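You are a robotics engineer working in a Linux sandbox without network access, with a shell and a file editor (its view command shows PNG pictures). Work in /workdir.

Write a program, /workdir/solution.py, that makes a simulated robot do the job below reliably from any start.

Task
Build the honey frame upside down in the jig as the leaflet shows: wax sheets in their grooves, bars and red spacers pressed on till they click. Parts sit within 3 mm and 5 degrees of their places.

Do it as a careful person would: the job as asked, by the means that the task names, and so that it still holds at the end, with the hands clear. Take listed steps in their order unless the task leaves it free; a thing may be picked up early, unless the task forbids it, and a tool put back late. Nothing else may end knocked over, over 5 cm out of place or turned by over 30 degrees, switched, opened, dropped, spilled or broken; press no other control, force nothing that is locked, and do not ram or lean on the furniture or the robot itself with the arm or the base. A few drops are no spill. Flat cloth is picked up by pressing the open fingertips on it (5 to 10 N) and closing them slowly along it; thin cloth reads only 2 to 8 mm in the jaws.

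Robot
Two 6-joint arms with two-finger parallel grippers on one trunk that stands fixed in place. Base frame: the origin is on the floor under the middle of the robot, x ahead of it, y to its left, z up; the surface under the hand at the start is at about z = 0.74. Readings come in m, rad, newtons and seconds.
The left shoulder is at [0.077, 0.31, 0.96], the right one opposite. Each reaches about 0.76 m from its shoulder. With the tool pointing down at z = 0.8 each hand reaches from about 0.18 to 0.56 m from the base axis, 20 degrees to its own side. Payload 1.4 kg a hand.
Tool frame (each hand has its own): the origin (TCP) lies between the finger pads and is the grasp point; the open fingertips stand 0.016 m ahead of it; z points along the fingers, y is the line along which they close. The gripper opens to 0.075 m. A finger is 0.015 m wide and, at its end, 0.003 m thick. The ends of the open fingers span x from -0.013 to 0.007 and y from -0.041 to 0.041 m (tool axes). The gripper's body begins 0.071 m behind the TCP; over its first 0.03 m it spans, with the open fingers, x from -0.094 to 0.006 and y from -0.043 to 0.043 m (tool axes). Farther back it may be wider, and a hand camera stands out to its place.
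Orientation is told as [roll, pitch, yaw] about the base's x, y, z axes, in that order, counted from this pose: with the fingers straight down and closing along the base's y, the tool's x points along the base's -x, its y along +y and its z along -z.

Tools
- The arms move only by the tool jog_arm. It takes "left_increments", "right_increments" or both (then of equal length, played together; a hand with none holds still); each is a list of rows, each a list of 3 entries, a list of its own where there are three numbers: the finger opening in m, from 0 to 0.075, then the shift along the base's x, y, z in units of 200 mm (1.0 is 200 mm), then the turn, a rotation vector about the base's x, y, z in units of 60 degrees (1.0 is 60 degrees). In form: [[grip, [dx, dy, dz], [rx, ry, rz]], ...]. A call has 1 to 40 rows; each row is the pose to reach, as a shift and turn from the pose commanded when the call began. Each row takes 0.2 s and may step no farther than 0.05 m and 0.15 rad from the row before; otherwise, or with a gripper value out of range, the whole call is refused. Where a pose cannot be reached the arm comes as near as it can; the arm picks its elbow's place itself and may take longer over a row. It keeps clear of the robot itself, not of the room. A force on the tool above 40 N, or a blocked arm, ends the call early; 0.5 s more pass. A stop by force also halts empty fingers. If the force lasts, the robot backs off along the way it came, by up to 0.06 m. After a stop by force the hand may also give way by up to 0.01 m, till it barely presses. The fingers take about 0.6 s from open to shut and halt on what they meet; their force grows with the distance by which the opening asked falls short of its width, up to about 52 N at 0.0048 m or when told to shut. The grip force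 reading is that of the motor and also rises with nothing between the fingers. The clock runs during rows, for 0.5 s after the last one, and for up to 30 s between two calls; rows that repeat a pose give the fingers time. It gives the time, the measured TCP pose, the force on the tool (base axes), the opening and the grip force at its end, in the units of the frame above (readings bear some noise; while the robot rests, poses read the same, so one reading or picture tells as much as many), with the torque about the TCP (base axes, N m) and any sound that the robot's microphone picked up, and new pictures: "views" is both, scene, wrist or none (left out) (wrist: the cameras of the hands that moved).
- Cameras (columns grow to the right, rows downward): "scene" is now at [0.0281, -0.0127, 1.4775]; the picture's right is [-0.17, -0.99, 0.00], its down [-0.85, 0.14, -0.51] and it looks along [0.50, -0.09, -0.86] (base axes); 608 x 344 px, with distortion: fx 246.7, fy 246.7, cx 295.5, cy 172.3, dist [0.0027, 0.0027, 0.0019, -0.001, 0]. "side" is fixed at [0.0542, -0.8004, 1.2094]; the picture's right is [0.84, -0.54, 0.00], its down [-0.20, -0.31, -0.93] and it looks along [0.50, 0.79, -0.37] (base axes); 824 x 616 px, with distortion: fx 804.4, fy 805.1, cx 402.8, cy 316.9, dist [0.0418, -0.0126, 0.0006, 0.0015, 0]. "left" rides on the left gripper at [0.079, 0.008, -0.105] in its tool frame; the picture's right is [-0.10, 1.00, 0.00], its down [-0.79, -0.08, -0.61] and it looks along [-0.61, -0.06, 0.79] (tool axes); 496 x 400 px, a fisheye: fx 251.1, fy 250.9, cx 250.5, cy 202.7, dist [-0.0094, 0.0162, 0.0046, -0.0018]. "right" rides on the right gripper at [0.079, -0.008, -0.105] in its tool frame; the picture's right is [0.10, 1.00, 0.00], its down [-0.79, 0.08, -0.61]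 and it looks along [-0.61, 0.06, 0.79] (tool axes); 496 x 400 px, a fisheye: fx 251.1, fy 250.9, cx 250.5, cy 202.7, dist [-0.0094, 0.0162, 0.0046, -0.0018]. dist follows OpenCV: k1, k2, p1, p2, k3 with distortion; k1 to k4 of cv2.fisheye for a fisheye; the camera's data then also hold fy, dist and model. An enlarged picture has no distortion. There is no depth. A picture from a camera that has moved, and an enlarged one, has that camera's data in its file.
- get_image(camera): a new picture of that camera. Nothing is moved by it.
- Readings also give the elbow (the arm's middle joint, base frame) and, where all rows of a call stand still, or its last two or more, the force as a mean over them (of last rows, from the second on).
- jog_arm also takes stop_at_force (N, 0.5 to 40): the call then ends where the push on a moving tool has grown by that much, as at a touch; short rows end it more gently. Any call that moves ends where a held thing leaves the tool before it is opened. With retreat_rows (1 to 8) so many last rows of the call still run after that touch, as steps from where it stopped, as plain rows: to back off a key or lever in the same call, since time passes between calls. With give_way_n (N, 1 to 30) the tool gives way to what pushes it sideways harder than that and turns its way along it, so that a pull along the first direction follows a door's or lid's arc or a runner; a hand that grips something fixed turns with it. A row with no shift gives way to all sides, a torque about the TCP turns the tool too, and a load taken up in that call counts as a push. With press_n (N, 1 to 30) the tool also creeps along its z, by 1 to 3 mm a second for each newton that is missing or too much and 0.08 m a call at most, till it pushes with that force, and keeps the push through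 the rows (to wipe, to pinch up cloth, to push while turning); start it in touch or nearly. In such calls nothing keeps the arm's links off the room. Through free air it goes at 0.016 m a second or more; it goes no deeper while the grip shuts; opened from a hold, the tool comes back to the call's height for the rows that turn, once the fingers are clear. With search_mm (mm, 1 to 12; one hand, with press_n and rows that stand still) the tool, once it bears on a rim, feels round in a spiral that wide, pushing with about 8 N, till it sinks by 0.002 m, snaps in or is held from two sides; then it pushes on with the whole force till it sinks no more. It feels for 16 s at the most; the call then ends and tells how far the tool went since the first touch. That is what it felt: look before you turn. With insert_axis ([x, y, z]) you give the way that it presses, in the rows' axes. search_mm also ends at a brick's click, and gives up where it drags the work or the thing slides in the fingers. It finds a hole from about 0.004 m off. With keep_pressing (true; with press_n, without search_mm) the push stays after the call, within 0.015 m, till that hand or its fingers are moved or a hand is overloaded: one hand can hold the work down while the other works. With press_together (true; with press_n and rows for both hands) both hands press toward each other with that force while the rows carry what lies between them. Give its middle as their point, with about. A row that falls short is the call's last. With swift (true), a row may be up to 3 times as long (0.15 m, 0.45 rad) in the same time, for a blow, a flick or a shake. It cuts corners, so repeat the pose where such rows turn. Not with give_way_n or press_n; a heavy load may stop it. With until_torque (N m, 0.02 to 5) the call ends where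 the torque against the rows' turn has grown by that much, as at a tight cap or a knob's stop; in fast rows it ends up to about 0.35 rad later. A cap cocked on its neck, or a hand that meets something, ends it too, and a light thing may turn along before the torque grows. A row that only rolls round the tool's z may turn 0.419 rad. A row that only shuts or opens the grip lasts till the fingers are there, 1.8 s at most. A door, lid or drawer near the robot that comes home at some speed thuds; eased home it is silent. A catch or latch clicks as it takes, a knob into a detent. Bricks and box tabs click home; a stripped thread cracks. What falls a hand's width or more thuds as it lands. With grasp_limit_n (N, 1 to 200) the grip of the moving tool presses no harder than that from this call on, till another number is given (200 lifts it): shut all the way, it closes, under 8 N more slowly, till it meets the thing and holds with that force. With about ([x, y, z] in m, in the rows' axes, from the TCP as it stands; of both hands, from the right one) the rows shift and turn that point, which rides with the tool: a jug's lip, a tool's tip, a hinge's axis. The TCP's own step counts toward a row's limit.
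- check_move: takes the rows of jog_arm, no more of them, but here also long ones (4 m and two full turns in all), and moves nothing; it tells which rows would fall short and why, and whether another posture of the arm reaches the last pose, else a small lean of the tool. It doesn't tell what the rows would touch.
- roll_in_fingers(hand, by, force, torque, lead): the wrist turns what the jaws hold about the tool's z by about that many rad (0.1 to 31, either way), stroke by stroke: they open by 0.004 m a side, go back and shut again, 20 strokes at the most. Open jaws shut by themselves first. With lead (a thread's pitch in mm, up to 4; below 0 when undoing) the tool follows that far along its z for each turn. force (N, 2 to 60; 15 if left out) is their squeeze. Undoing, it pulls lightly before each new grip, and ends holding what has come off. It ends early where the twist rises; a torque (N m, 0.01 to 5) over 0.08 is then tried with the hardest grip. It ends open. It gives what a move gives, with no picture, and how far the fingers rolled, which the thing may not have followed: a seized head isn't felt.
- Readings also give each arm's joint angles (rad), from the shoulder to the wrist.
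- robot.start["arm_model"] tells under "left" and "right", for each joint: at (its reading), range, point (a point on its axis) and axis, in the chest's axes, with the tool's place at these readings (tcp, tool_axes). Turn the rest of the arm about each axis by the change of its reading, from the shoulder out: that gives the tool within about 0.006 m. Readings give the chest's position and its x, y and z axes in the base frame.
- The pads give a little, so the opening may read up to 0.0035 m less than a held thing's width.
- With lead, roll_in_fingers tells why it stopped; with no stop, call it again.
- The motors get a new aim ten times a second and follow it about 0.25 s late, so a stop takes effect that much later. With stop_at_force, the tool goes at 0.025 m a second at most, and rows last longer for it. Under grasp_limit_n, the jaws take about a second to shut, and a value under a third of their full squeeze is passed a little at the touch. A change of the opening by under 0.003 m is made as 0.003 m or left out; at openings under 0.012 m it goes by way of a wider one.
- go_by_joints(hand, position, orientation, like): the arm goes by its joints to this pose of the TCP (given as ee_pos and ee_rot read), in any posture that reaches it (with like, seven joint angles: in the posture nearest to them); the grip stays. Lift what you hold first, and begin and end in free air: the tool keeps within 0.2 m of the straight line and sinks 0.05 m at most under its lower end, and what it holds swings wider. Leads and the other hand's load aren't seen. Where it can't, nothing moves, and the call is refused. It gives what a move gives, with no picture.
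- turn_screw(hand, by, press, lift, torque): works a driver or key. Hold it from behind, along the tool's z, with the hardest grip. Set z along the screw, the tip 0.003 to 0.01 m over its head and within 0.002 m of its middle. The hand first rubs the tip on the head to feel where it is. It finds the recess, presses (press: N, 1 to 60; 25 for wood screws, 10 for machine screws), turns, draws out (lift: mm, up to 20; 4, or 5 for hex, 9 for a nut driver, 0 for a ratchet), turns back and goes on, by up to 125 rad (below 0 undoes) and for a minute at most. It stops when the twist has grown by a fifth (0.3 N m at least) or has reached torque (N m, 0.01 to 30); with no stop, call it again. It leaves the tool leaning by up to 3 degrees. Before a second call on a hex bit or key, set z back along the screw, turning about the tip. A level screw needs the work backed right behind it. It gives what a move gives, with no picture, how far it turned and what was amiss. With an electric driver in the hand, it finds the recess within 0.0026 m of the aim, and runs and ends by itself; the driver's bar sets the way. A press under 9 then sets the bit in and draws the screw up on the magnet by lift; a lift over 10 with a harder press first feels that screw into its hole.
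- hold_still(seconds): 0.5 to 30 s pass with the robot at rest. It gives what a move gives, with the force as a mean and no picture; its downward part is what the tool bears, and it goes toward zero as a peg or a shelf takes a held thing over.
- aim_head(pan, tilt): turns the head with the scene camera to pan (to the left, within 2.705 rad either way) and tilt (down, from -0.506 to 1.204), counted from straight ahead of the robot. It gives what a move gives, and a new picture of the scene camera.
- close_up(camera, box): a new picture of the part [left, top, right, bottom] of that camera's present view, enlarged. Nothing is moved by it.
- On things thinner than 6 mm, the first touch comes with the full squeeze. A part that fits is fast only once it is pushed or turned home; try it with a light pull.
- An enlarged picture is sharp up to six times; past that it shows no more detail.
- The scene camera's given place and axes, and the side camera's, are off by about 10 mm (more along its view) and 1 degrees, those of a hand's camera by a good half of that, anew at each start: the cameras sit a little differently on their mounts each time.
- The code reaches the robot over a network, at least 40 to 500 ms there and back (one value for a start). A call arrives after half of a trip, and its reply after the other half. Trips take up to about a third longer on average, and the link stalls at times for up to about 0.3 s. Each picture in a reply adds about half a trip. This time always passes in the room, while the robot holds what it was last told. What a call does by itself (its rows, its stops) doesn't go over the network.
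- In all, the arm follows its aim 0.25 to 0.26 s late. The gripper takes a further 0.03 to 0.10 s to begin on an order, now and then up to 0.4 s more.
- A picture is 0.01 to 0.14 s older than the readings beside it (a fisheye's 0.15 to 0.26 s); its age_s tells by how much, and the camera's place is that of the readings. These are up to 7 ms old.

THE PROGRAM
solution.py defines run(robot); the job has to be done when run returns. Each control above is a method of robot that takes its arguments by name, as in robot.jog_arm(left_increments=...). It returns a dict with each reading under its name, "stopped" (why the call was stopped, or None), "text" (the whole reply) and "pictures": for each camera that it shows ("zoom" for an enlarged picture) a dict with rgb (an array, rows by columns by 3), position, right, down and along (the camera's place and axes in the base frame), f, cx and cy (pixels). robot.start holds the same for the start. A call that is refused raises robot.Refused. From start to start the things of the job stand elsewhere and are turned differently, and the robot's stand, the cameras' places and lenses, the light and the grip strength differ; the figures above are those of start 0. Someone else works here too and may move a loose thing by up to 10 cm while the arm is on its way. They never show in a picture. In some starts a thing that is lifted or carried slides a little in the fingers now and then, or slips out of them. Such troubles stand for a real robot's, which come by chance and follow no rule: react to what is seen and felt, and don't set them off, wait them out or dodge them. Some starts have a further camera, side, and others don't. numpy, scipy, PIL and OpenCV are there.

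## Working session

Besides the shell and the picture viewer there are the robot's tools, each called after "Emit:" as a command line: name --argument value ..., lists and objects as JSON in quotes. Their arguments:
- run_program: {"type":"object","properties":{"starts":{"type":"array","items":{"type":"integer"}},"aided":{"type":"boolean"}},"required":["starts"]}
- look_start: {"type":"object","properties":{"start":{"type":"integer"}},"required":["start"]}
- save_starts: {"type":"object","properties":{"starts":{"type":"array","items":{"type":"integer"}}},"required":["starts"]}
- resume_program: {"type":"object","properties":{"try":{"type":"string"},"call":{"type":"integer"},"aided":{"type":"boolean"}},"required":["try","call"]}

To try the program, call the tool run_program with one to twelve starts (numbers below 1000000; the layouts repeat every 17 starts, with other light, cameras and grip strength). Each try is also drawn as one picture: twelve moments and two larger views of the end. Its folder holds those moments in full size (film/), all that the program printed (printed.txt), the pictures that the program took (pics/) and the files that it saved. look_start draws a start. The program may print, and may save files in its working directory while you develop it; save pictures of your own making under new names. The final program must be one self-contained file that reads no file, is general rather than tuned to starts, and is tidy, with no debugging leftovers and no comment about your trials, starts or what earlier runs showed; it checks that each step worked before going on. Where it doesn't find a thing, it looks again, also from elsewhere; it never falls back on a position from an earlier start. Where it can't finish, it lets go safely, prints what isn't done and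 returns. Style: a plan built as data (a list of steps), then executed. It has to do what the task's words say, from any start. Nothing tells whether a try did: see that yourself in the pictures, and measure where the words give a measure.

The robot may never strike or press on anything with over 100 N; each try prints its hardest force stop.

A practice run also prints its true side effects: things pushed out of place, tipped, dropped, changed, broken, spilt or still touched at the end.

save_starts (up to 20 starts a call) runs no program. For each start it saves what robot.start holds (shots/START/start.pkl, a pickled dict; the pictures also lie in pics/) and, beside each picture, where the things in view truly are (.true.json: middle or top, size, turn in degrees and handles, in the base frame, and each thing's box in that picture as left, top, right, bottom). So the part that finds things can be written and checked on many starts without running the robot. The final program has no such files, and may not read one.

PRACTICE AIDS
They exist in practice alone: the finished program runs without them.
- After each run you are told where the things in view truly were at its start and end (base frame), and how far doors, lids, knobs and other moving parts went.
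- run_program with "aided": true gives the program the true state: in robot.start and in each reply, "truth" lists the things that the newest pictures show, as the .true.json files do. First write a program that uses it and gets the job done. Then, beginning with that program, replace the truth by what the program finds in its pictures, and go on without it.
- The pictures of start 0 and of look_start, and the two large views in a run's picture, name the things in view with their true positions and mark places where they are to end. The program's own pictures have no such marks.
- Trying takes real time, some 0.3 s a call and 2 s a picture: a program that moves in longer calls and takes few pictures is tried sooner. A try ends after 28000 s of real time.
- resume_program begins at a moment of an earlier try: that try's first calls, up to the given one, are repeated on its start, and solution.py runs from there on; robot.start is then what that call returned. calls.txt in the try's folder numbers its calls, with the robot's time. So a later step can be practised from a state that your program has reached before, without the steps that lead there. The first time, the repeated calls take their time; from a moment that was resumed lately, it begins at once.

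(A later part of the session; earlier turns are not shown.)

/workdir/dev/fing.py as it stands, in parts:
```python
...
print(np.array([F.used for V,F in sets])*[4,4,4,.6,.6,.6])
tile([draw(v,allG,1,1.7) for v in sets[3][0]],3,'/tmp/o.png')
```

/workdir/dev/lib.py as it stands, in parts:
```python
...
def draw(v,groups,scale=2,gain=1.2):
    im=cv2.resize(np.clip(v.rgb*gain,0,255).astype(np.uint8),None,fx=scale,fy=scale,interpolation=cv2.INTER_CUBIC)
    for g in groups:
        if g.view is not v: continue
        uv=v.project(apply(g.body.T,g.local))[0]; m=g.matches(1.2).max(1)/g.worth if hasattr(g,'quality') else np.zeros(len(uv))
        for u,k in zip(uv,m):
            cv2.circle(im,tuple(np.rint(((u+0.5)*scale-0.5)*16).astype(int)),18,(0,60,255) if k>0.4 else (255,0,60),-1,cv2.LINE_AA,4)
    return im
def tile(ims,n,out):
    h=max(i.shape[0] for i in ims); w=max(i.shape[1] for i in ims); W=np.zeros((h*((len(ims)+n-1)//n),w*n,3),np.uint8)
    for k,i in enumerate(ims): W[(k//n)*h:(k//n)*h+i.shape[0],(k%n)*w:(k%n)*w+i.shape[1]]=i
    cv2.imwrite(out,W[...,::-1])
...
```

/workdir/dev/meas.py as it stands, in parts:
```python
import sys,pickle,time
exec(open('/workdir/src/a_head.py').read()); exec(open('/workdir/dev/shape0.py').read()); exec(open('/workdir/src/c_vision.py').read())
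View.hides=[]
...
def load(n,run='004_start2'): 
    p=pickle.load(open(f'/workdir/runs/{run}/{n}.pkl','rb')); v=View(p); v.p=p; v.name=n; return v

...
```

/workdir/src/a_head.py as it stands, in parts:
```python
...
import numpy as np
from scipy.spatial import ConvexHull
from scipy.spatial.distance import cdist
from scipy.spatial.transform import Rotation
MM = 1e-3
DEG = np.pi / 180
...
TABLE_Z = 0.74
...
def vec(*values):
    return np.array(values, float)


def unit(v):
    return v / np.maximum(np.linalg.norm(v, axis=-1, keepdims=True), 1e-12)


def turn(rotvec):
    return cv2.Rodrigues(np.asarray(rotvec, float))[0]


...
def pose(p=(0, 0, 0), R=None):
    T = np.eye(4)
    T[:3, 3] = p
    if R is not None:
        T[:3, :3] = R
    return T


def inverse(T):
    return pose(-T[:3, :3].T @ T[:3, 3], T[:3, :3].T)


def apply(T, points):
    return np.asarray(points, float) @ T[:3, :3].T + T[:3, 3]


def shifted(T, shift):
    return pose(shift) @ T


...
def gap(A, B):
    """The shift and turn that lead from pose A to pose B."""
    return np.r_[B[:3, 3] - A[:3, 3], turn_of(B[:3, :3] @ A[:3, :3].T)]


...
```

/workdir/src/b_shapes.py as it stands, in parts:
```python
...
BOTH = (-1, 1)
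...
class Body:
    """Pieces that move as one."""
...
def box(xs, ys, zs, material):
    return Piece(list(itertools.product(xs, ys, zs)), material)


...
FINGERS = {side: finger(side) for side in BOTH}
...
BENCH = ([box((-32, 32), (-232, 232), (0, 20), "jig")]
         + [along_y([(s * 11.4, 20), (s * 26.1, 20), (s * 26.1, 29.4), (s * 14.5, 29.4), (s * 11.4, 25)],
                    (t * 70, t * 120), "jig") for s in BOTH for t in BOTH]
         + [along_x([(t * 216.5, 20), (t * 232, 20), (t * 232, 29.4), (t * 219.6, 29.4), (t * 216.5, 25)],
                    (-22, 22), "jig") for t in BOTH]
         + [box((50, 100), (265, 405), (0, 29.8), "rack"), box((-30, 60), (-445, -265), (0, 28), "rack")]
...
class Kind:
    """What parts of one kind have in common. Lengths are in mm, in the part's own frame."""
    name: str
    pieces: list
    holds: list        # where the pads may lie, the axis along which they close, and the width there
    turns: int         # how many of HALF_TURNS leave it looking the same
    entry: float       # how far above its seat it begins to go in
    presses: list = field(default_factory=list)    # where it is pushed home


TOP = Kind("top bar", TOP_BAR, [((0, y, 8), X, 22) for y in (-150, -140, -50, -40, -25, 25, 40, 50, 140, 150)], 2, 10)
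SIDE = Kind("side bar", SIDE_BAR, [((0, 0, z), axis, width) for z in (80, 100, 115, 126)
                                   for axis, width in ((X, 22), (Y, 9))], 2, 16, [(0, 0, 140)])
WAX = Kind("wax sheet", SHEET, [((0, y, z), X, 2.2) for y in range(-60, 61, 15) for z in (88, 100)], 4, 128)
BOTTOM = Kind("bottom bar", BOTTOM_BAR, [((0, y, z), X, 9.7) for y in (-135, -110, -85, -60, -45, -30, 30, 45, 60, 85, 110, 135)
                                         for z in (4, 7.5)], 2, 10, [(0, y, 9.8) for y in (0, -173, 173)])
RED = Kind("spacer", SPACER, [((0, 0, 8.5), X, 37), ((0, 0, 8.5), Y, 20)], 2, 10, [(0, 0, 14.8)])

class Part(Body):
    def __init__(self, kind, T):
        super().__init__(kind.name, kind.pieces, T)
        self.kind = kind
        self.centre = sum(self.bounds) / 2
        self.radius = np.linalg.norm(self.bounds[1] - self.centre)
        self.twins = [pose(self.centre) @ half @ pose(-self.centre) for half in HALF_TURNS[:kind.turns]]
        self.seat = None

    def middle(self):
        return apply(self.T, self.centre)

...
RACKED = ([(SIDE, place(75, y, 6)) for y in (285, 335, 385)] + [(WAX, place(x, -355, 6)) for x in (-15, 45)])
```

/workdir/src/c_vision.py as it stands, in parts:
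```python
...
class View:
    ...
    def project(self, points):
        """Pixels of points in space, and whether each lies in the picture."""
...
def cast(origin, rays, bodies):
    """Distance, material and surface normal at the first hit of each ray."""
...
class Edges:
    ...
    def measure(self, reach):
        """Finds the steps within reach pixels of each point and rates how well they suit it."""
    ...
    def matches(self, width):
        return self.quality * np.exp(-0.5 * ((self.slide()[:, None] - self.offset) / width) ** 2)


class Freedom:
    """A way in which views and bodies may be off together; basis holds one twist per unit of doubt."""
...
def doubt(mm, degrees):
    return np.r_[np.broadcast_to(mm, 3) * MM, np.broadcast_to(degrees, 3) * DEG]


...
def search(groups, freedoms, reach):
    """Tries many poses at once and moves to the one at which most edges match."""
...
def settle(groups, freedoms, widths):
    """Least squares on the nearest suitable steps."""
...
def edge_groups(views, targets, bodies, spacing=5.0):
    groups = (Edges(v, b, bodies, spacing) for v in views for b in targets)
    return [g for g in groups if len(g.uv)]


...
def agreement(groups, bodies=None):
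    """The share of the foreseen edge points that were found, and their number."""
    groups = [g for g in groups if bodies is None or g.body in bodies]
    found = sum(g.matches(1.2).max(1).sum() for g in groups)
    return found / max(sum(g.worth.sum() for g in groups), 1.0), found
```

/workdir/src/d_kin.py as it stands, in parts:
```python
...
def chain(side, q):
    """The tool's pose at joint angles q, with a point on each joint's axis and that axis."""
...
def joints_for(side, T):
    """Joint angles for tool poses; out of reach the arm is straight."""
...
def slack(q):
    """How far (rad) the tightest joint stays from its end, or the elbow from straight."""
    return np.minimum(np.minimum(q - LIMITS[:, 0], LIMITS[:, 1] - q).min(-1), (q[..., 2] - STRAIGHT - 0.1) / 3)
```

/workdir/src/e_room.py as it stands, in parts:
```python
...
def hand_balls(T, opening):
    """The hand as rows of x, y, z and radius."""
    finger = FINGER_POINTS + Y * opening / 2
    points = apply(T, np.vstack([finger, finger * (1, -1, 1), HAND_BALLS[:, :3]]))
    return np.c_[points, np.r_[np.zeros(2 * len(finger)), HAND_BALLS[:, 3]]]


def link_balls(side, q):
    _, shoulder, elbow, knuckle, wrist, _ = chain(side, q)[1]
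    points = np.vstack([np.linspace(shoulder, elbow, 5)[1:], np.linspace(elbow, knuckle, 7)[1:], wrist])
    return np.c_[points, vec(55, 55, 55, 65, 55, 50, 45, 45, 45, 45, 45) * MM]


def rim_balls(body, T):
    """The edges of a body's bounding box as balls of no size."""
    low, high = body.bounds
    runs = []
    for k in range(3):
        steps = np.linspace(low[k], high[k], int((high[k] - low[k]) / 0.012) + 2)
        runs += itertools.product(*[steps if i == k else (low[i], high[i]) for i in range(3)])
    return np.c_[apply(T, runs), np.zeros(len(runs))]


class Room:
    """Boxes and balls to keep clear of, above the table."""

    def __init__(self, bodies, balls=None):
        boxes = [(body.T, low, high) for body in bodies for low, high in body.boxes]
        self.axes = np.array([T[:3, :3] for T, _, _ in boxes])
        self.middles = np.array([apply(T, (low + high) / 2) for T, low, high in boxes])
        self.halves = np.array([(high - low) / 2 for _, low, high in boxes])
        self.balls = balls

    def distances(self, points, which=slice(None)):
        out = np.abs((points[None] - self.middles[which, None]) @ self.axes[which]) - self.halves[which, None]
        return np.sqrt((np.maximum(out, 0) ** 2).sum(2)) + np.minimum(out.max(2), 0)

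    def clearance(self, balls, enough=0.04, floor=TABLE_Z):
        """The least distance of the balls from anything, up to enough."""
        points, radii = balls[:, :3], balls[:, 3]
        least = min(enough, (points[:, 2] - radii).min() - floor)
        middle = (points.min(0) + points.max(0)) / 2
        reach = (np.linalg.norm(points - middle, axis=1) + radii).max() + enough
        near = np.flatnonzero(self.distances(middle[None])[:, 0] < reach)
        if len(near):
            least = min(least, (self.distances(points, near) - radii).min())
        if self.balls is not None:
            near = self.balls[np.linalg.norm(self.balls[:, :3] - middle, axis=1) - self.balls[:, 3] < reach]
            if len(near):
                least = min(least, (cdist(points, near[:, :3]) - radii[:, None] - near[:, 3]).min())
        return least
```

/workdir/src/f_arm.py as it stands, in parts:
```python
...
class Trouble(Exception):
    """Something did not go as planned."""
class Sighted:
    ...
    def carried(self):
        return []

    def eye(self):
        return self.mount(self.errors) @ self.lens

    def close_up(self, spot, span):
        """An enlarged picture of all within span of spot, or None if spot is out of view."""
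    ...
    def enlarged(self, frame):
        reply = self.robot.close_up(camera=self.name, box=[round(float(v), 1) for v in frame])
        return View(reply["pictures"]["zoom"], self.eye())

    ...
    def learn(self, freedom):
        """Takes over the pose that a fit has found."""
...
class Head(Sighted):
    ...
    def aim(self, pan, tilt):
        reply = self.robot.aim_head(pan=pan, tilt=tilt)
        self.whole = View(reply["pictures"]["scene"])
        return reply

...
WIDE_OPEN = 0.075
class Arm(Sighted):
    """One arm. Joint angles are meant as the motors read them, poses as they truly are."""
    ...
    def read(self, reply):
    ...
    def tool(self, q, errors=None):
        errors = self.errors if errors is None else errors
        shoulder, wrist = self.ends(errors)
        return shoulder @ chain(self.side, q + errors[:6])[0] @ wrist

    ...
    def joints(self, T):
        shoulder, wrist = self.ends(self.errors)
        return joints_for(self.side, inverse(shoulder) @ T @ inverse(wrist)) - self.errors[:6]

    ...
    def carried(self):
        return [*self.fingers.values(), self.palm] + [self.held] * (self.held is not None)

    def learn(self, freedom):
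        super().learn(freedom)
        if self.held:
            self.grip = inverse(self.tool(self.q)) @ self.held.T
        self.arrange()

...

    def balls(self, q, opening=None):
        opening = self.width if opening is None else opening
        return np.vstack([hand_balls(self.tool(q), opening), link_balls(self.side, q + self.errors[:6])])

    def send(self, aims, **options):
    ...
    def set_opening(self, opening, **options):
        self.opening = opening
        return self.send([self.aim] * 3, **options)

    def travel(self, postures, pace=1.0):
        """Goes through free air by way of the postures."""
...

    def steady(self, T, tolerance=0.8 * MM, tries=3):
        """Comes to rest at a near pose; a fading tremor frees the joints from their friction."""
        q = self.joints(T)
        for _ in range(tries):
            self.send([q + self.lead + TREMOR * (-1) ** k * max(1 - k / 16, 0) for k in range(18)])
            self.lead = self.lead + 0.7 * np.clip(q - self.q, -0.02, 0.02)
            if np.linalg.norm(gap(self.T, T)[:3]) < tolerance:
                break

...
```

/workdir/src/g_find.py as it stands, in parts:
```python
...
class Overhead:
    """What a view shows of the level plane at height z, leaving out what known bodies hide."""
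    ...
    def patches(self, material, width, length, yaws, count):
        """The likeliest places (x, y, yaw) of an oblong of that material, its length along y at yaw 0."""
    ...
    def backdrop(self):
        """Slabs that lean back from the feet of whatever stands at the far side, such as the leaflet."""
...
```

```bash
cd /workdir && python - <<'EOF'
s=open('src/e_room.py').read()
i=s.index('def rim_balls'); j=s.index('class Room')
s=s[:i]+s[j:]
s=s.replace('''def link_balls(side, q):
    _, shoulder, elbow, knuckle, wrist, _ = chain(side, q)[1]
    points = np.vstack([np.linspace(shoulder, elbow, 5)[1:], np.linspace(elbow, knuckle, 7)[1:], wrist])
    return np.c_[points, vec(55, 55, 55, 65, 55, 50, 45, 45, 45, 45, 45) * MM]
''','''def link_balls(side, q):
    """The links as balls; the first five are the shoulder and the upper arm."""
    _, shoulder, elbow, knuckle, wrist, _ = chain(side, q)[1]
    points = np.vstack([np.linspace(shoulder, elbow, 5), np.linspace(elbow, knuckle, 7)[1:], wrist])
    return np.c_[points, vec(60, 55, 55, 55, 65, 55, 50, 45, 45, 45, 45, 42) * MM]


def apart(a, b):
    return (cdist(a[:, :3], b[:, :3]) - a[:, 3:] - b[:, 3]).min()
''')
s=s.replace('''                least = min(least, (cdist(points, near[:, :3]) - radii[:, None] - near[:, 3]).min())''','''                least = min(least, apart(balls, near))''')
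s=s.replace("def clearance(self, balls, enough=0.04, floor=TABLE_Z):","def clearance(self, balls, enough=0.04):").replace("min() - floor)","min() - TABLE_Z)")
open('src/e_room.py','w').write(s)
s=open('src/b_shapes.py').read()
s=s.replace('''        self.seat = None

''','''        self.seated = False
        low, high = self.bounds
        steps = [np.linspace(a, b, int((b - a) / 0.012) + 2) for a, b in zip(low, high)]
        self.rim = np.array([p for k in range(3) for p in itertools.product(
            *[steps[i] if i == k else (low[i], high[i]) for i in range(3)])])
        self.feet = np.array(list(itertools.product((low[0], high[0]), (low[1], high[1]), (low[2],))))

    def balls(self, T):
        return np.c_[apply(T, self.rim), np.zeros(len(self.rim))]

''')
open('src/b_shapes.py','w').write(s)
s=open('src/f_arm.py').read()
s=s.replace('''    def balls(self, q, opening=None):
        opening = self.width if opening is None else opening
        return np.vstack([hand_balls(self.tool(q), opening), link_balls(self.side, q + self.errors[:6])])
''','''    def clearance(self, room, q, opening=None, laden=False, enough=0.04):
        """How far the arm stays from the room and from its own shoulder; if laden, with what it holds."""
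        T, links = self.tool(q), link_balls(self.side, q + self.errors[:6])
        groups = [hand_balls(T, max(self.width, self.opening) if opening is None else opening)]
        if laden and self.held:
            groups.append(self.held.balls(T @ self.grip))
        return min(min(room.clearance(g, enough) for g in groups + [links[2:]]), min(apart(g, links[:5]) for g in groups))

    def bulk(self):
        """The arm and what it holds as a few large balls."""
        hand = np.c_[apply(self.T, [(-0.01, 0, -0.01), (-0.04, 0, -0.06), (-0.044, 0, -0.13), (0.03, 0, -0.12),
                                    (0.087, 0, -0.116)]), (0.05, 0.08, 0.05, 0.03, 0.035)]
        return np.vstack([hand, link_balls(self.side, self.q)] + ([self.held.balls(self.held.T)] if self.held else []))

    def miss(self, T):
        """How far the hand, or the foot of what it holds, is from where it would be at pose T."""
        points = apply(self.grip, self.held.feet) if self.held else np.zeros((1, 3))
        return np.linalg.norm((apply(self.T, points) - apply(T, points)) * (1, 1, 0.5), axis=1).max()
''')
s=s.replace("if np.linalg.norm(gap(self.T, T)[:3]) < tolerance:","if self.miss(T) < tolerance:").replace("tolerance=0.8 * MM","tolerance=1.2 * MM")
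open('src/f_arm.py','w').write(s)
s=open('src/a_head.py').read()
s=s.replace("from scipy.spatial import ConvexHull\n","from scipy.sparse.csgraph import dijkstra\nfrom scipy.spatial import ConvexHull\n")
open('src/a_head.py','w').write(s)
EOF
cat > src/h_cell.py <<'EOF'


# ---------------------------------------------------------------- the workplace as the robot knows it

TRUNK = Body("trunk", [box((-200, 120), (-190, 190), (0, 900), "unknown")], pose(Z * TABLE_Z))
WALL = [box((-400, 600), (625, 700), (0, 900), "unknown")]
UNSEEN = Body("unseen", [box((220, 900), (-700, 700), (0, 160), "unknown")], pose(Z * TABLE_Z))


def aimed(spot, azimuths, tilts, rolls, distance):
    """Tool poses that point at spot from that distance, leaning from straight down (all angles in degrees)."""
    turns = Rotation.from_euler("ZYZ", [(a, -t, r - a) for a in azimuths for t in tilts for r in rolls], degrees=True)
    poses = np.tile(pose(spot), (len(turns), 1, 1))
    poses[:, :3, :3] = turns.as_matrix() @ DOWN
    return poses @ pose(-Z * distance)


class Cell:
    """Knows where things are, looks at them, and moves the arms between them."""

    def __init__(self, robot):
        self.robot = robot
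        self.head = Head(robot)
        self.arms = [Arm(robot, "left", 1), Arm(robot, "right", -1)]
        self.bench, self.backdrop, self.parts = None, [UNSEEN], []
        self.rng = np.random.default_rng(0)

    def other(self, arm):
        return self.arms[arm is self.arms[0]]

    def bodies(self):
        hands = [body for arm in self.arms for body in (*arm.fingers.values(), arm.palm, *arm.links)]
        return [self.bench] * (self.bench is not None) + self.parts + hands

    def room(self, arm, without=(), alone=False):
        """All that the arm has to keep clear of; if alone, the other arm is taken to give way."""
        parts = [part for part in self.parts if part is not arm.held and part not in without]
        return Room([TRUNK] + [self.bench] * (self.bench is not None) + self.backdrop + parts,
                    None if alone else self.other(arm).bulk() + (0, 0, 0, 0.02))

    # ------------------------------------------------------------ moving

    def passable(self, arm, room, a, b, ends):
        """Whether the way from posture a to b keeps clear; near the route's ends it may be as tight as they are."""
        length, done = np.abs(b - a) @ vec(0.55, 0.55, 0.45, 0.3, 0.25, 0.22) + 1e-9, 0.0
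        while done < length:
            q = a + (b - a) * done / length
            p = arm.tool(q)[:3, 3]
            need = min([0.022] + [least - 3 * MM + 0.12 * np.linalg.norm(p - end) for end, least in ends])
            free = arm.clearance(room, q, laden=True, enough=0.08)
            if free < need:
                return False
            done += max(2 * (free - need), 0.015)
        return True

    def route(self, arm, goal):
        """Postures by way of which the arm gets to the goal clear of everything."""
        room = self.room(arm)
        nodes = [arm.q, goal]
        ends = [(arm.tool(q)[:3, 3], arm.clearance(room, q, laden=True)) for q in nodes]
        for q in nodes[:2]:
            T = arm.tool(q)
            nodes += [arm.joints(shifted(T, shift)) for far in (0.04, 0.08, 0.14, 0.2)
                      for shift in (Z * far, -T[:3, 2] * far, (Z - X) * far * 0.7)]
        for part in self.rng.random(50):
            q = nodes[0] + (goal - nodes[0]) * part + self.rng.normal(size=6) * 0.25
            nodes.append(q - self.rng.random() * vec(0, 0.7, 0.3, 0, 0, 0))
        nodes = np.array(nodes[:2] + [q for q in nodes[2:] if slack(q) > 0.03
                                      and arm.clearance(room, q, laden=True) > min(0.022, *(e[1] for e in ends))])
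        costs, proven = cdist(nodes, nodes, w=(3, 3, 2, 1, 1, 0.5)) + 0.15, set()
        for _ in range(250):
            before = dijkstra(costs, indices=1, return_predecessors=True)[1]
            way = [0]
            while before[way[-1]] >= 0:
                way.append(before[way[-1]])
            if way[-1] != 1:
                break
            for i, j in zip(way, way[1:]):
                if (i, j) not in proven and not self.passable(arm, room, nodes[i], nodes[j], ends):
                    costs[i, j] = costs[j, i] = 0
                    break
                proven.add((i, j))
            else:
                return nodes[way[1:]]
        return None

    def go(self, arm, T):
        """Takes the tool to pose T; the other arm makes way if need be."""
        goal, other = arm.joints(T), self.other(arm)
        if slack(goal) < 0:
            raise Trouble(f"the {arm.name} arm cannot reach there")
        hindered = arm.clearance(self.room(arm), goal, laden=True) < arm.clearance(self.room(arm, alone=True), goal, laden=True)
        way = None if hindered else self.route(arm, goal)
        if way is None and not self.parked(other):
            self.park(other)
            return self.go(arm, T)
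        way = self.route(arm, goal) if way is None else way
        if way is None:
            raise Trouble(f"no clear way for the {arm.name} arm")
        arm.travel(way, 0.7 if arm.held else 1.0)

    @staticmethod
    def rest(arm):
        return joints_for(arm.side, pose((0.29, 0.39 * arm.side, 0.98), turn(Z * 0.3 * arm.side) @ turn(Y * 0.15) @ DOWN))

    def parked(self, arm):
        return np.abs(arm.q - self.rest(arm)).max() < 0.1

    def park(self, arm):
        if not self.parked(arm):
            way = self.route(arm, self.rest(arm))
            if way is None:
                raise Trouble(f"no clear way back for the {arm.name} arm")
            arm.travel(way)

    # ------------------------------------------------------------ looking

    def look(self, shots, doubts):
        """Fits the cameras and the doubted parts to the shots (camera, view); gives the matches."""
        shots = [(camera, view) for camera, view in shots if view]
        views, bodies = [view for _, view in shots], self.bodies()
        marks = [self.bench] + [part for part in self.parts if part.seated and part not in doubts]
        cameras = {camera: camera.freedom([view for taker, view in shots if taker is camera])
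                   for camera in dict.fromkeys([camera for camera, _ in shots] + [arm for arm in self.arms if arm.held])}
        parts = {part: Freedom([part], part.middle(), basis) for part, basis in doubts.items()}
        adrift = []
        for camera, freedom in cameras.items():
            own = [view for taker, view in shots if taker is camera]
            if sum(len(group.uv) for group in edge_groups(own, marks, bodies, 7.0)) > 25:
                fit(own, marks, bodies, [freedom])
            else:
                adrift.append(freedom)
        for part, freedom in parts.items():
            fit(views, [part], bodies, [freedom] + adrift)
        groups = fit(views, marks + list(parts), bodies, [*cameras.values(), *parts.values()], wide=False)
        for camera, freedom in cameras.items():
            camera.learn(freedom)
        for part, freedom in parts.items():
            part.spread = freedom.spread
        return groups

    def sees(self, eye, points, ignoring=()):
        """The share of the points that nothing hides from eye."""
        offsets = np.atleast_2d(points) - eye
        far = cast(eye, unit(offsets), [body for body in self.bodies() if body not in ignoring])[0]
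        return np.mean(far > np.linalg.norm(offsets, axis=1) - 6 * MM)

    def vantage(self, arm, points, distance, facing=None):
        """A tool pose from which the arm's camera sees the points well, or None; it looks along facing if it can."""
        poses = np.vstack([aimed(np.mean(points, 0), range(-120, 121, 20), (25, 45, 60, 75), range(-120, 121, 30), far)
                           for far in (distance, distance + 0.06)])
        qs = arm.joints(poses)
        sights = unit(np.mean(points, 0) - (poses @ arm.lens)[:, :3, 3])
        costs = 0.05 * np.linalg.norm(qs - arm.q, axis=1) + np.arange(len(qs)) // (len(qs) // 2) * 0.15
        costs += 0 if facing is None else 1 - np.abs(sights @ facing)
        room, own, best = self.room(arm), [*arm.carried(), *arm.links], (np.inf, None)
        for k in sorted(np.flatnonzero(slack(qs) > 0.08), key=lambda k: costs[k])[:400]:
            if costs[k] >= best[0]:
                break
            if arm.clearance(room, qs[k], WIDE_OPEN) > 0.03:
                hidden = 1 - self.sees((poses[k] @ arm.lens)[:3, 3], points, own)
                best = min(best, (costs[k] + 1.5 * hidden, poses[k]), key=lambda option: option[0])
        return best[1]

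    # ------------------------------------------------------------ getting to know the place

    def find_lens(self, arm):
        """Works out how the hand's camera sits from how it sees the fingers."""
        groups, views = [], []
        for opening in (0.02, WIDE_OPEN):
            arm.set_opening(opening)
            views.append((arm.enlarged((110, 120, 390, 400)), inverse(arm.T), arm.width))
        T, freedom = arm.T, None
        for view, back, _ in views:
            view.T = T @ back @ view.T
        freedom = Freedom([view for view, _, _ in views], arm.eye()[:3, 3], np.kron(np.eye(2), T[:3, :3]) * doubt((6, 4, 7), 0.5))
        for reach, widths in ((70, (4, 3)), (10, (2.5, 1.5)), (7, (1.2, 0.9, 0.8))):
            groups = []
            for view, _, width in views:
                fingers = [Body("finger", FINGERS[k], T @ pose(Y * k * width / 2)) for k in BOTH]
                groups += edge_groups([view], fingers, fingers + [arm.palm])
            for group in groups:
                group.measure(reach)
            if reach > 10:
                search(groups, [freedom], reach)
            settle(groups, [freedom], widths)
        arm.lens = inverse(T) @ freedom.motion @ arm.eye()
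        return groups

    def table_view(self):
        """The head's picture of the whole work area."""
        self.head.whole.T = self.head.eye()
        uv = self.head.whole.project([(x, y, TABLE_Z) for x, y in ((0.26, -0.5), (0.26, 0.5), (0.85, -0.5), (0.85, 0.5))])[0]
        return self.head.enlarged(np.clip(np.r_[uv.min(0) - 8, uv.max(0) + 8], 0, np.tile(self.head.whole.size, 2)))

    def find_bench(self, view):
        """Finds the jig; the racks stand beside it with their parts."""
        for x, y, yaw in Overhead(view, TABLE_Z + 0.015, self.bodies()).patches("jig", 0.07, 0.464, np.arange(-45, 45, 3) * DEG, 3):
            bench = Body("bench", BENCH, pose((x, y, TABLE_Z), turn(Z * yaw)), compact=False)
            parts = [Part(kind, bench.T @ T) for kind, T in RACKED]
            view.T = self.head.eye()
            stand = Freedom([bench, *parts], bench.T[:3, 3], doubt((8, 8, 0), (0, 0, 2)))
            camera = self.head.freedom([view])
            groups = fit([view], [bench, *parts], [bench, *parts] + self.bodies(), [stand, camera])
            if agreement(groups, [bench])[0] > 0.4:
                self.head.learn(camera)
                self.bench, self.parts = bench, parts
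                return groups
        raise Trouble("the jig is not to be seen")

    def find(self, kind, view):
        """The loose part of that kind that best explains something new in the view, or None."""
        part, bodies = Part(kind, np.eye(4)), self.bodies()
        width, length, height = part.bounds[1] - part.bounds[0]
        overhead, best = Overhead(view, TABLE_Z + 0.6 * height, bodies), (0.4, None)
        yaws = np.arange(-90, 90, 2 if length > 0.1 else 10) * DEG
        for x, y, yaw in overhead.patches(kind.pieces[0].material, width + 0.2 * height, length, yaws, 3):
            part = Part(kind, pose((x, y, TABLE_Z), turn(Z * yaw)))
            freedom = Freedom([part], part.middle(), kind.loose(6, 12) if length > 0.1 else kind.loose(4, 4))
            share, count = agreement(fit([view], [part], bodies + [part], [freedom]))
            part.spread = freedom.spread
            if count > 5 and np.abs(part.middle()[1] - self.bench.T[1, 3]) < 0.6 and part.middle()[0] < 0.78:
                best = max(best, (share, part), key=lambda option: option[0])
        return best[1]

    def survey(self):
        for arm in self.arms:
            self.park(arm)
            self.find_lens(arm)
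        reply = self.head.aim(0.0, 0.92)
        self.find_bench(self.table_view())
        view = self.table_view()
        self.look([(self.head, view)], {})
        for kind in (TOP, BOTTOM, RED, RED):
            part = self.find(kind, view)
            self.parts += [part] * (part is not None)
        self.backdrop = Overhead(view, TABLE_Z, self.bodies()).backdrop() + [Body("wall", WALL, self.bench.T)]
        for arm in self.arms:
            for y, facing in ((0.05, None), (0.2, unit(vec(1, arm.side, -1)))):
                spot = apply(self.bench.T, (0.02, y * arm.side, 0.02))
                self.go(arm, self.vantage(arm, [spot], 0.2, facing))
                self.look([(arm, arm.close_up(spot, 0.2))], {})
            self.park(arm)
        return view
EOF
python - <<'EOF'
s=open('/workdir/src/b_shapes.py').read()
s=s.replace('''    presses: list = field(default_factory=list)    # where it is pushed home
''','''    presses: list = field(default_factory=list)    # where it is pushed home

    def loose(self, across, along):
        """The doubt about a part of this kind that lies about."""
        if self is RED:
            return doubt((across, along, 0), (0, 0, 10))
        if self is BOTTOM:
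            return doubt((across, along, 5), (1, 0.5, 1.5))
        return doubt((across, along, 0.5), (0.1, 0.5, 1.5))
''')
open('/workdir/src/b_shapes.py','w').write(s)
EOF
cat > dev/hooks.py <<'EOF'
# development-only instrumentation, exec'd after lib.py inside a try
import os
LOG=open('log.txt','w',buffering=1); COUNT=[0]; CLOCK=[0]
def note(*a): print(f'{CLOCK[0]:6.1f}',*a,file=LOG)
SC=np.array([1e3]*3+[180/np.pi]*3)
def snap(name,groups,views=None):
    views=views or list(dict.fromkeys(g.view for g in groups))
    if views:
        COUNT[0]+=1; ims=[draw(v,groups,1,1.15) for v in views]
        W=np.zeros((max(i.shape[0] for i in ims),sum(i.shape[1] for i in ims),3),np.uint8); x=0
        for i in ims: W[:i.shape[0],x:x+i.shape[1]]=i; x+=i.shape[1]
        cv2.imwrite(f'v{COUNT[0]:03d}.jpg',W[...,::-1],[1,88])
    return f'v{COUNT[0]:03d}'
def wrap(cls,name,after=None,before=None):
    f=getattr(cls,name)
    def g(self,*a,**k):
        b=before(self,*a,**k) if before else None
        r=f(self,*a,**k)
        if after: after(self,r,b,*a,**k)
        return r
    setattr(cls,name,g)
def inb(cell,T):
    g=gap(np.eye(4),inverse(cell.bench.T)@T)*SC; return np.array2string(g,precision=1,suppress_small=True)
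def ag(groups,b): s,n=agreement(groups,b); return f'{s:.2f}/{n:.0f}'
def look_b(c,shots,doubts,**k): return ([cam.eye() for cam,v in shots],{p:p.T.copy() for p in doubts},time.process_time())
def look_a(c,groups,b,shots,doubts,**k):
    t=time.process_time()-b[2]
    n=snap('look',groups,[v for cam,v in shots if v])
    s=' '.join(f"{cam.name[0]}:{ag([g for g in groups if g.view is v],None)} d{np.linalg.norm(gap(e,cam.eye())[:3])*1e3:.1f}" for (cam,v),e in zip(shots,b[0]) if v)
    note(n,s,*[f"| {p.name} {ag(groups,[p])} {inb(c,p.T)} mv{np.linalg.norm(gap(T,p.T)[:3])*1e3:.1f} sd{np.array2string(np.sqrt(np.diag(p.spread))[:3]*1e3,precision=1)}" for p,T in b[1].items()],f't{t:.1f}')
wrap(Cell,'look',look_a,look_b)
wrap(Cell,'find_lens',lambda c,g,b,arm: note(snap('',g),'lens',arm.name,ag(g,None),gap(b,arm.lens)*SC),lambda c,arm:arm.lens.copy())
wrap(Cell,'find_bench',lambda c,g,b,v: note(snap('',g),'bench',ag(g,[c.bench]),gap(np.eye(4),c.bench.T)*SC))
wrap(Cell,'find',lambda c,p,b,kind,*a,**k: note('find',kind.name,p and inb(c,p.T)))
def route_a(c,w,b,arm,goal,**k):
    t=time.process_time()-b
    if w is None or len(w)>2 or t>1.5: note('route',arm.name,None if w is None else len(w),f't{t:.1f}')
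wrap(Cell,'route',route_a,lambda *a,**k:time.process_time())
LAST=[None]
def read_a(arm,r,b,reply):
    CLOCK[0]=reply['clock']; LAST[0]=reply
    for line in reply['text'].split('\n'):
        if not line.startswith(('left_','right_','clock','chest','head pan','left joints','right joints','truth','picture')) and line.strip(): note('   >>',line[:260])
wrap(Arm,'read',read_a)
def dump(cell,name):
    import copy
    st=dict(bench=cell.bench.T,parts=[(p.kind.name,p.T,p.seated) for p in cell.parts],backdrop=[(b.name,b.T) for b in cell.backdrop],
      head=(cell.head.errors,cell.head.cover,cell.head.whole),
      arms=[dict(errors=a.errors,cover=a.cover,lens=a.lens,q=a.q,aim=a.aim,lead=a.lead,opening=a.opening,width=a.width,grip=a.grip,whole=a.whole,held=cell.parts.index(a.held) if a.held else None) for a in cell.arms])
    st['head']=st['head'][:2]+(st['head'][2].__dict__,)
    for a in st['arms']: a['whole']=a['whole'].__dict__
    pickle.dump(st,open(name+'.pkl','wb'))
EOF
cat > solution.py <<'EOF'
exec(open('/workdir/dev/lib.py').read()); exec(open('/workdir/dev/hooks.py').read())
def run(robot):
    c=Cell(robot); v=c.survey()
    note('backdrop',[b.T[:2,3].round(2).tolist() for b in c.backdrop])
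    for a in c.arms: note(a.name,a.errors[:6]/DEG,a.errors[6:12]*SC,np.sqrt(np.diag(a.cover))[:6]/DEG)
EOF
```

```text
(no output)
```

Emit:
run_program --starts '[2,9]'

```text
start 2: the program ran to its end; ended at 38 s after 23 calls; force stops 0; side effects: none; picture: runs/011_start2/film.png
truly, at the start (base frame, m): grooved top bar middle [0.555, 0.039, 0.748], turned -86.0 degrees; wax foundation sheet middle [0.451, -0.335, 0.804], turned -90.0 degrees; wax foundation sheet middle [0.509, -0.335, 0.804], turned -90.0 degrees; side bar middle [0.54, 0.405, 0.816], turned -90.0 degrees; side bar middle [0.54, 0.355, 0.816], turned -90.0 degrees; side bar middle [0.54, 0.305, 0.816], turned -90.0 degrees; thin bottom bar middle [0.605, 0.02, 0.755], turned -90.0 degrees; frame spacer middle [0.388, 0.475, 0.747], turned 145.0 degrees; frame spacer middle [0.301, 0.296, 0.747], turned -119.0 degrees
truly, at the end (base frame, m): grooved top bar middle [0.555, 0.039, 0.748], turned -86.0 degrees; wax foundation sheet middle [0.451, -0.335, 0.804], turned -90.0 degrees; wax foundation sheet middle [0.509, -0.335, 0.804], turned -90.0 degrees; side bar middle [0.54, 0.405, 0.816], turned -90.0 degrees; side bar middle [0.54, 0.355, 0.816], turned -90.0 degrees; side bar middle [0.54, 0.305, 0.816], turned -90.0 degrees; thin bottom bar middle [0.605, 0.02, 0.755], turned -90.0 degrees; frame spacer middle [0.388, 0.475, 0.747], turned 145.0 degrees; frame spacer middle [0.301, 0.296, 0.747], turned -119.0 degrees

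start 9: the program ran to its end; ended at 54 s after 23 calls; force stops 0; side effects: none; picture: runs/011_start9/film.png
truly, at the start (base frame, m): grooved top bar middle [0.325, 0.024, 0.748], turned 97.0 degrees; wax foundation sheet middle [0.451, -0.385, 0.804], turned -90.0 degrees; wax foundation sheet middle [0.509, -0.385, 0.804], turned -90.0 degrees; side bar middle [0.54, 0.355, 0.816], turned -90.0 degrees; side bar middle [0.54, 0.305, 0.816], turned -90.0 degrees; side bar middle [0.54, 0.255, 0.816], turned -90.0 degrees; thin bottom bar middle [0.585, -0.047, 0.752], turned -72.0 degrees; frame spacer middle [0.709, 0.253, 0.747], turned -9.0 degrees; frame spacer middle [0.59, 0.174, 0.747], turned -118.0 degrees
truly, at the end (base frame, m): grooved top bar middle [0.325, 0.024, 0.748], turned 97.0 degrees; wax foundation sheet middle [0.451, -0.385, 0.804], turned -90.0 degrees; wax foundation sheet middle [0.509, -0.385, 0.804], turned -90.0 degrees; side bar middle [0.54, 0.355, 0.816], turned -90.0 degrees; side bar middle [0.54, 0.305, 0.816], turned -90.0 degrees; side bar middle [0.54, 0.255, 0.816], turned -90.0 degrees; thin bottom bar middle [0.585, -0.047, 0.752], turned -72.0 degrees; frame spacer middle [0.709, 0.253, 0.747], turned -9.0 degrees; frame spacer middle [0.59, 0.174, 0.747], turned -118.0 degrees
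```

```bash
cd /workdir && cat runs/011_start2/log.txt runs/011_start9/log.txt | cut -c1-260; cat > tools/show.py <<'EOF'
# usage: show.py run ncols scale ids...
import sys,cv2,numpy as np,glob
d=glob.glob('/workdir/runs/'+sys.argv[1]+'*')[0] if '_' not in sys.argv[1] else '/workdir/runs/'+sys.argv[1]
ims=[cv2.imread(f'{d}/v{int(k):03d}.jpg') for k in sys.argv[4:]]; s=float(sys.argv[3]); n=int(sys.argv[2])
ims=[cv2.resize(i,None,fx=s,fy=s,interpolation=cv2.INTER_AREA) for i in ims]
for i,k in zip(ims,sys.argv[4:]): cv2.putText(i,k,(3,14),0,.5,(0,255,255),1)
rows=[]
for r in range(0,len(ims),n):
    h=max(i.shape[0] for i in ims[r:r+n]); rows.append(np.hstack([np.pad(i,((0,h-i.shape[0]),(0,0),(0,0))) for i in ims[r:r+n]]))
w=max(r.shape[1] for r in rows); cv2.imwrite('/tmp/o.png',np.vstack([np.pad(r,((0,0),(0,w-r.shape[1]),(0,0))) for r in rows]))
EOF
python tools/show.py 011_start2 3 1 4 5 6 7 8
```

```text
   5.6 v001 lens left 0.84/160 [-10.49  -2.02   7.09  -0.32  -0.82   0.64]
  11.0 v002 lens right 0.75/140 [-2.88  1.84  1.65  0.69  0.13 -1.05]
  11.0 v003 bench 0.79/136 [468.89  -0.61 740.     0.     0.    -0.19]
  11.0 v004 s:0.82/139 d1.4 t0.0
  11.0 find top bar [90.6 18.5  0.1 -0.  -0.2  4.5]
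  11.0 find bottom bar [149.5  -1.9  -0.4   0.   -0.1   0.2]
  11.0 find spacer [-76.7 454.9   0.    0.    0.   55.1]
  11.0 find spacer [-163.9  276.8    0.     0.     0.   -31.5]
  17.7 v005 l:0.80/163 d27.2 t0.1
  21.5 v006 l:0.71/97 d6.0 t0.0
  29.8 v007 r:0.82/154 d12.9 t0.1
  33.6 v008 r:0.77/96 d11.8 t0.0
  38.3 backdrop [[0.68, -0.66], [0.68, -0.63], [0.85, -0.48], [0.8, -0.45], [0.8, -0.42], [0.8, -0.39], [0.74, -0.24], [0.73, -0.21], [0.72, -0.18], [0.72, -0.15], [0.71, -0.12], [0.71, -0.09], [0.7, -0.06], [0.7, -0.03], [0.69, 0.0], [0.69, 0.03], [0.68, 0.06
  38.3 left [ 0.35  0.54 -1.3   0.81  0.51  4.31] [  1.8  -21.48   0.48   0.01   0.01   0.35] [0.96 0.86 1.05 0.72 0.48 0.96]
  38.3 right [-1.44  0.77 -2.06  1.94  0.83 -4.61] [-0.52 -6.14  0.84  0.02  0.02 -1.44] [0.98 0.85 1.03 0.74 0.54 0.99]
   7.9 v001 lens left 0.86/163 [-5.47  0.59  3.52  0.37  0.02  0.24]
  17.3 v002 lens right 0.77/141 [ 3.09 -1.96  5.1   0.12  0.05 -0.21]
  17.3 v003 bench 0.79/133 [483.4  -30.63 740.     0.     0.    -0.1 ]
  17.3 v004 s:0.78/134 d3.9 t0.0
  17.3 find top bar [-139.3   53.9    0.2   -0.    -0.2    7.4]
  17.3 find bottom bar [126.  -25.3   0.7  -0.   -0.2  18.6]
  17.3 find spacer [125.6 204.8   0.    0.    0.  -31.4]
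  17.3 find spacer None
  26.4 v005 l:0.78/127 d24.9 t0.1
  33.0 v006 l:0.77/98 d2.5 t0.0
  42.5 v007 r:0.81/149 d18.9 t0.1
  48.0 v008 r:0.82/102 d1.2 t0.0
  53.6 backdrop [[0.85, -0.51], [0.81, -0.48], [0.81, -0.45], [0.81, -0.42], [0.78, -0.39], [0.73, -0.36], [0.73, -0.33], [0.73, -0.3], [0.73, -0.27], [0.74, -0.24], [0.74, -0.21], [0.74, -0.18], [0.74, -0.15], [0.75, -0.12], [0.75, -0.09], [0.75, -0.06], [0.7
  53.6 left [-0.23  0.12 -0.28  1.12  1.42 -3.9 ] [21.25 -1.58  0.14  0.03 -0.   -0.23] [0.94 0.78 0.98 0.72 0.39 0.86]
  53.6 right [-0.29  0.37 -0.23  2.68 -0.79 -2.24] [26.18  1.81  0.4  -0.01  0.   -0.29] [0.96 0.84 1.01 0.68 0.45 0.95]
```

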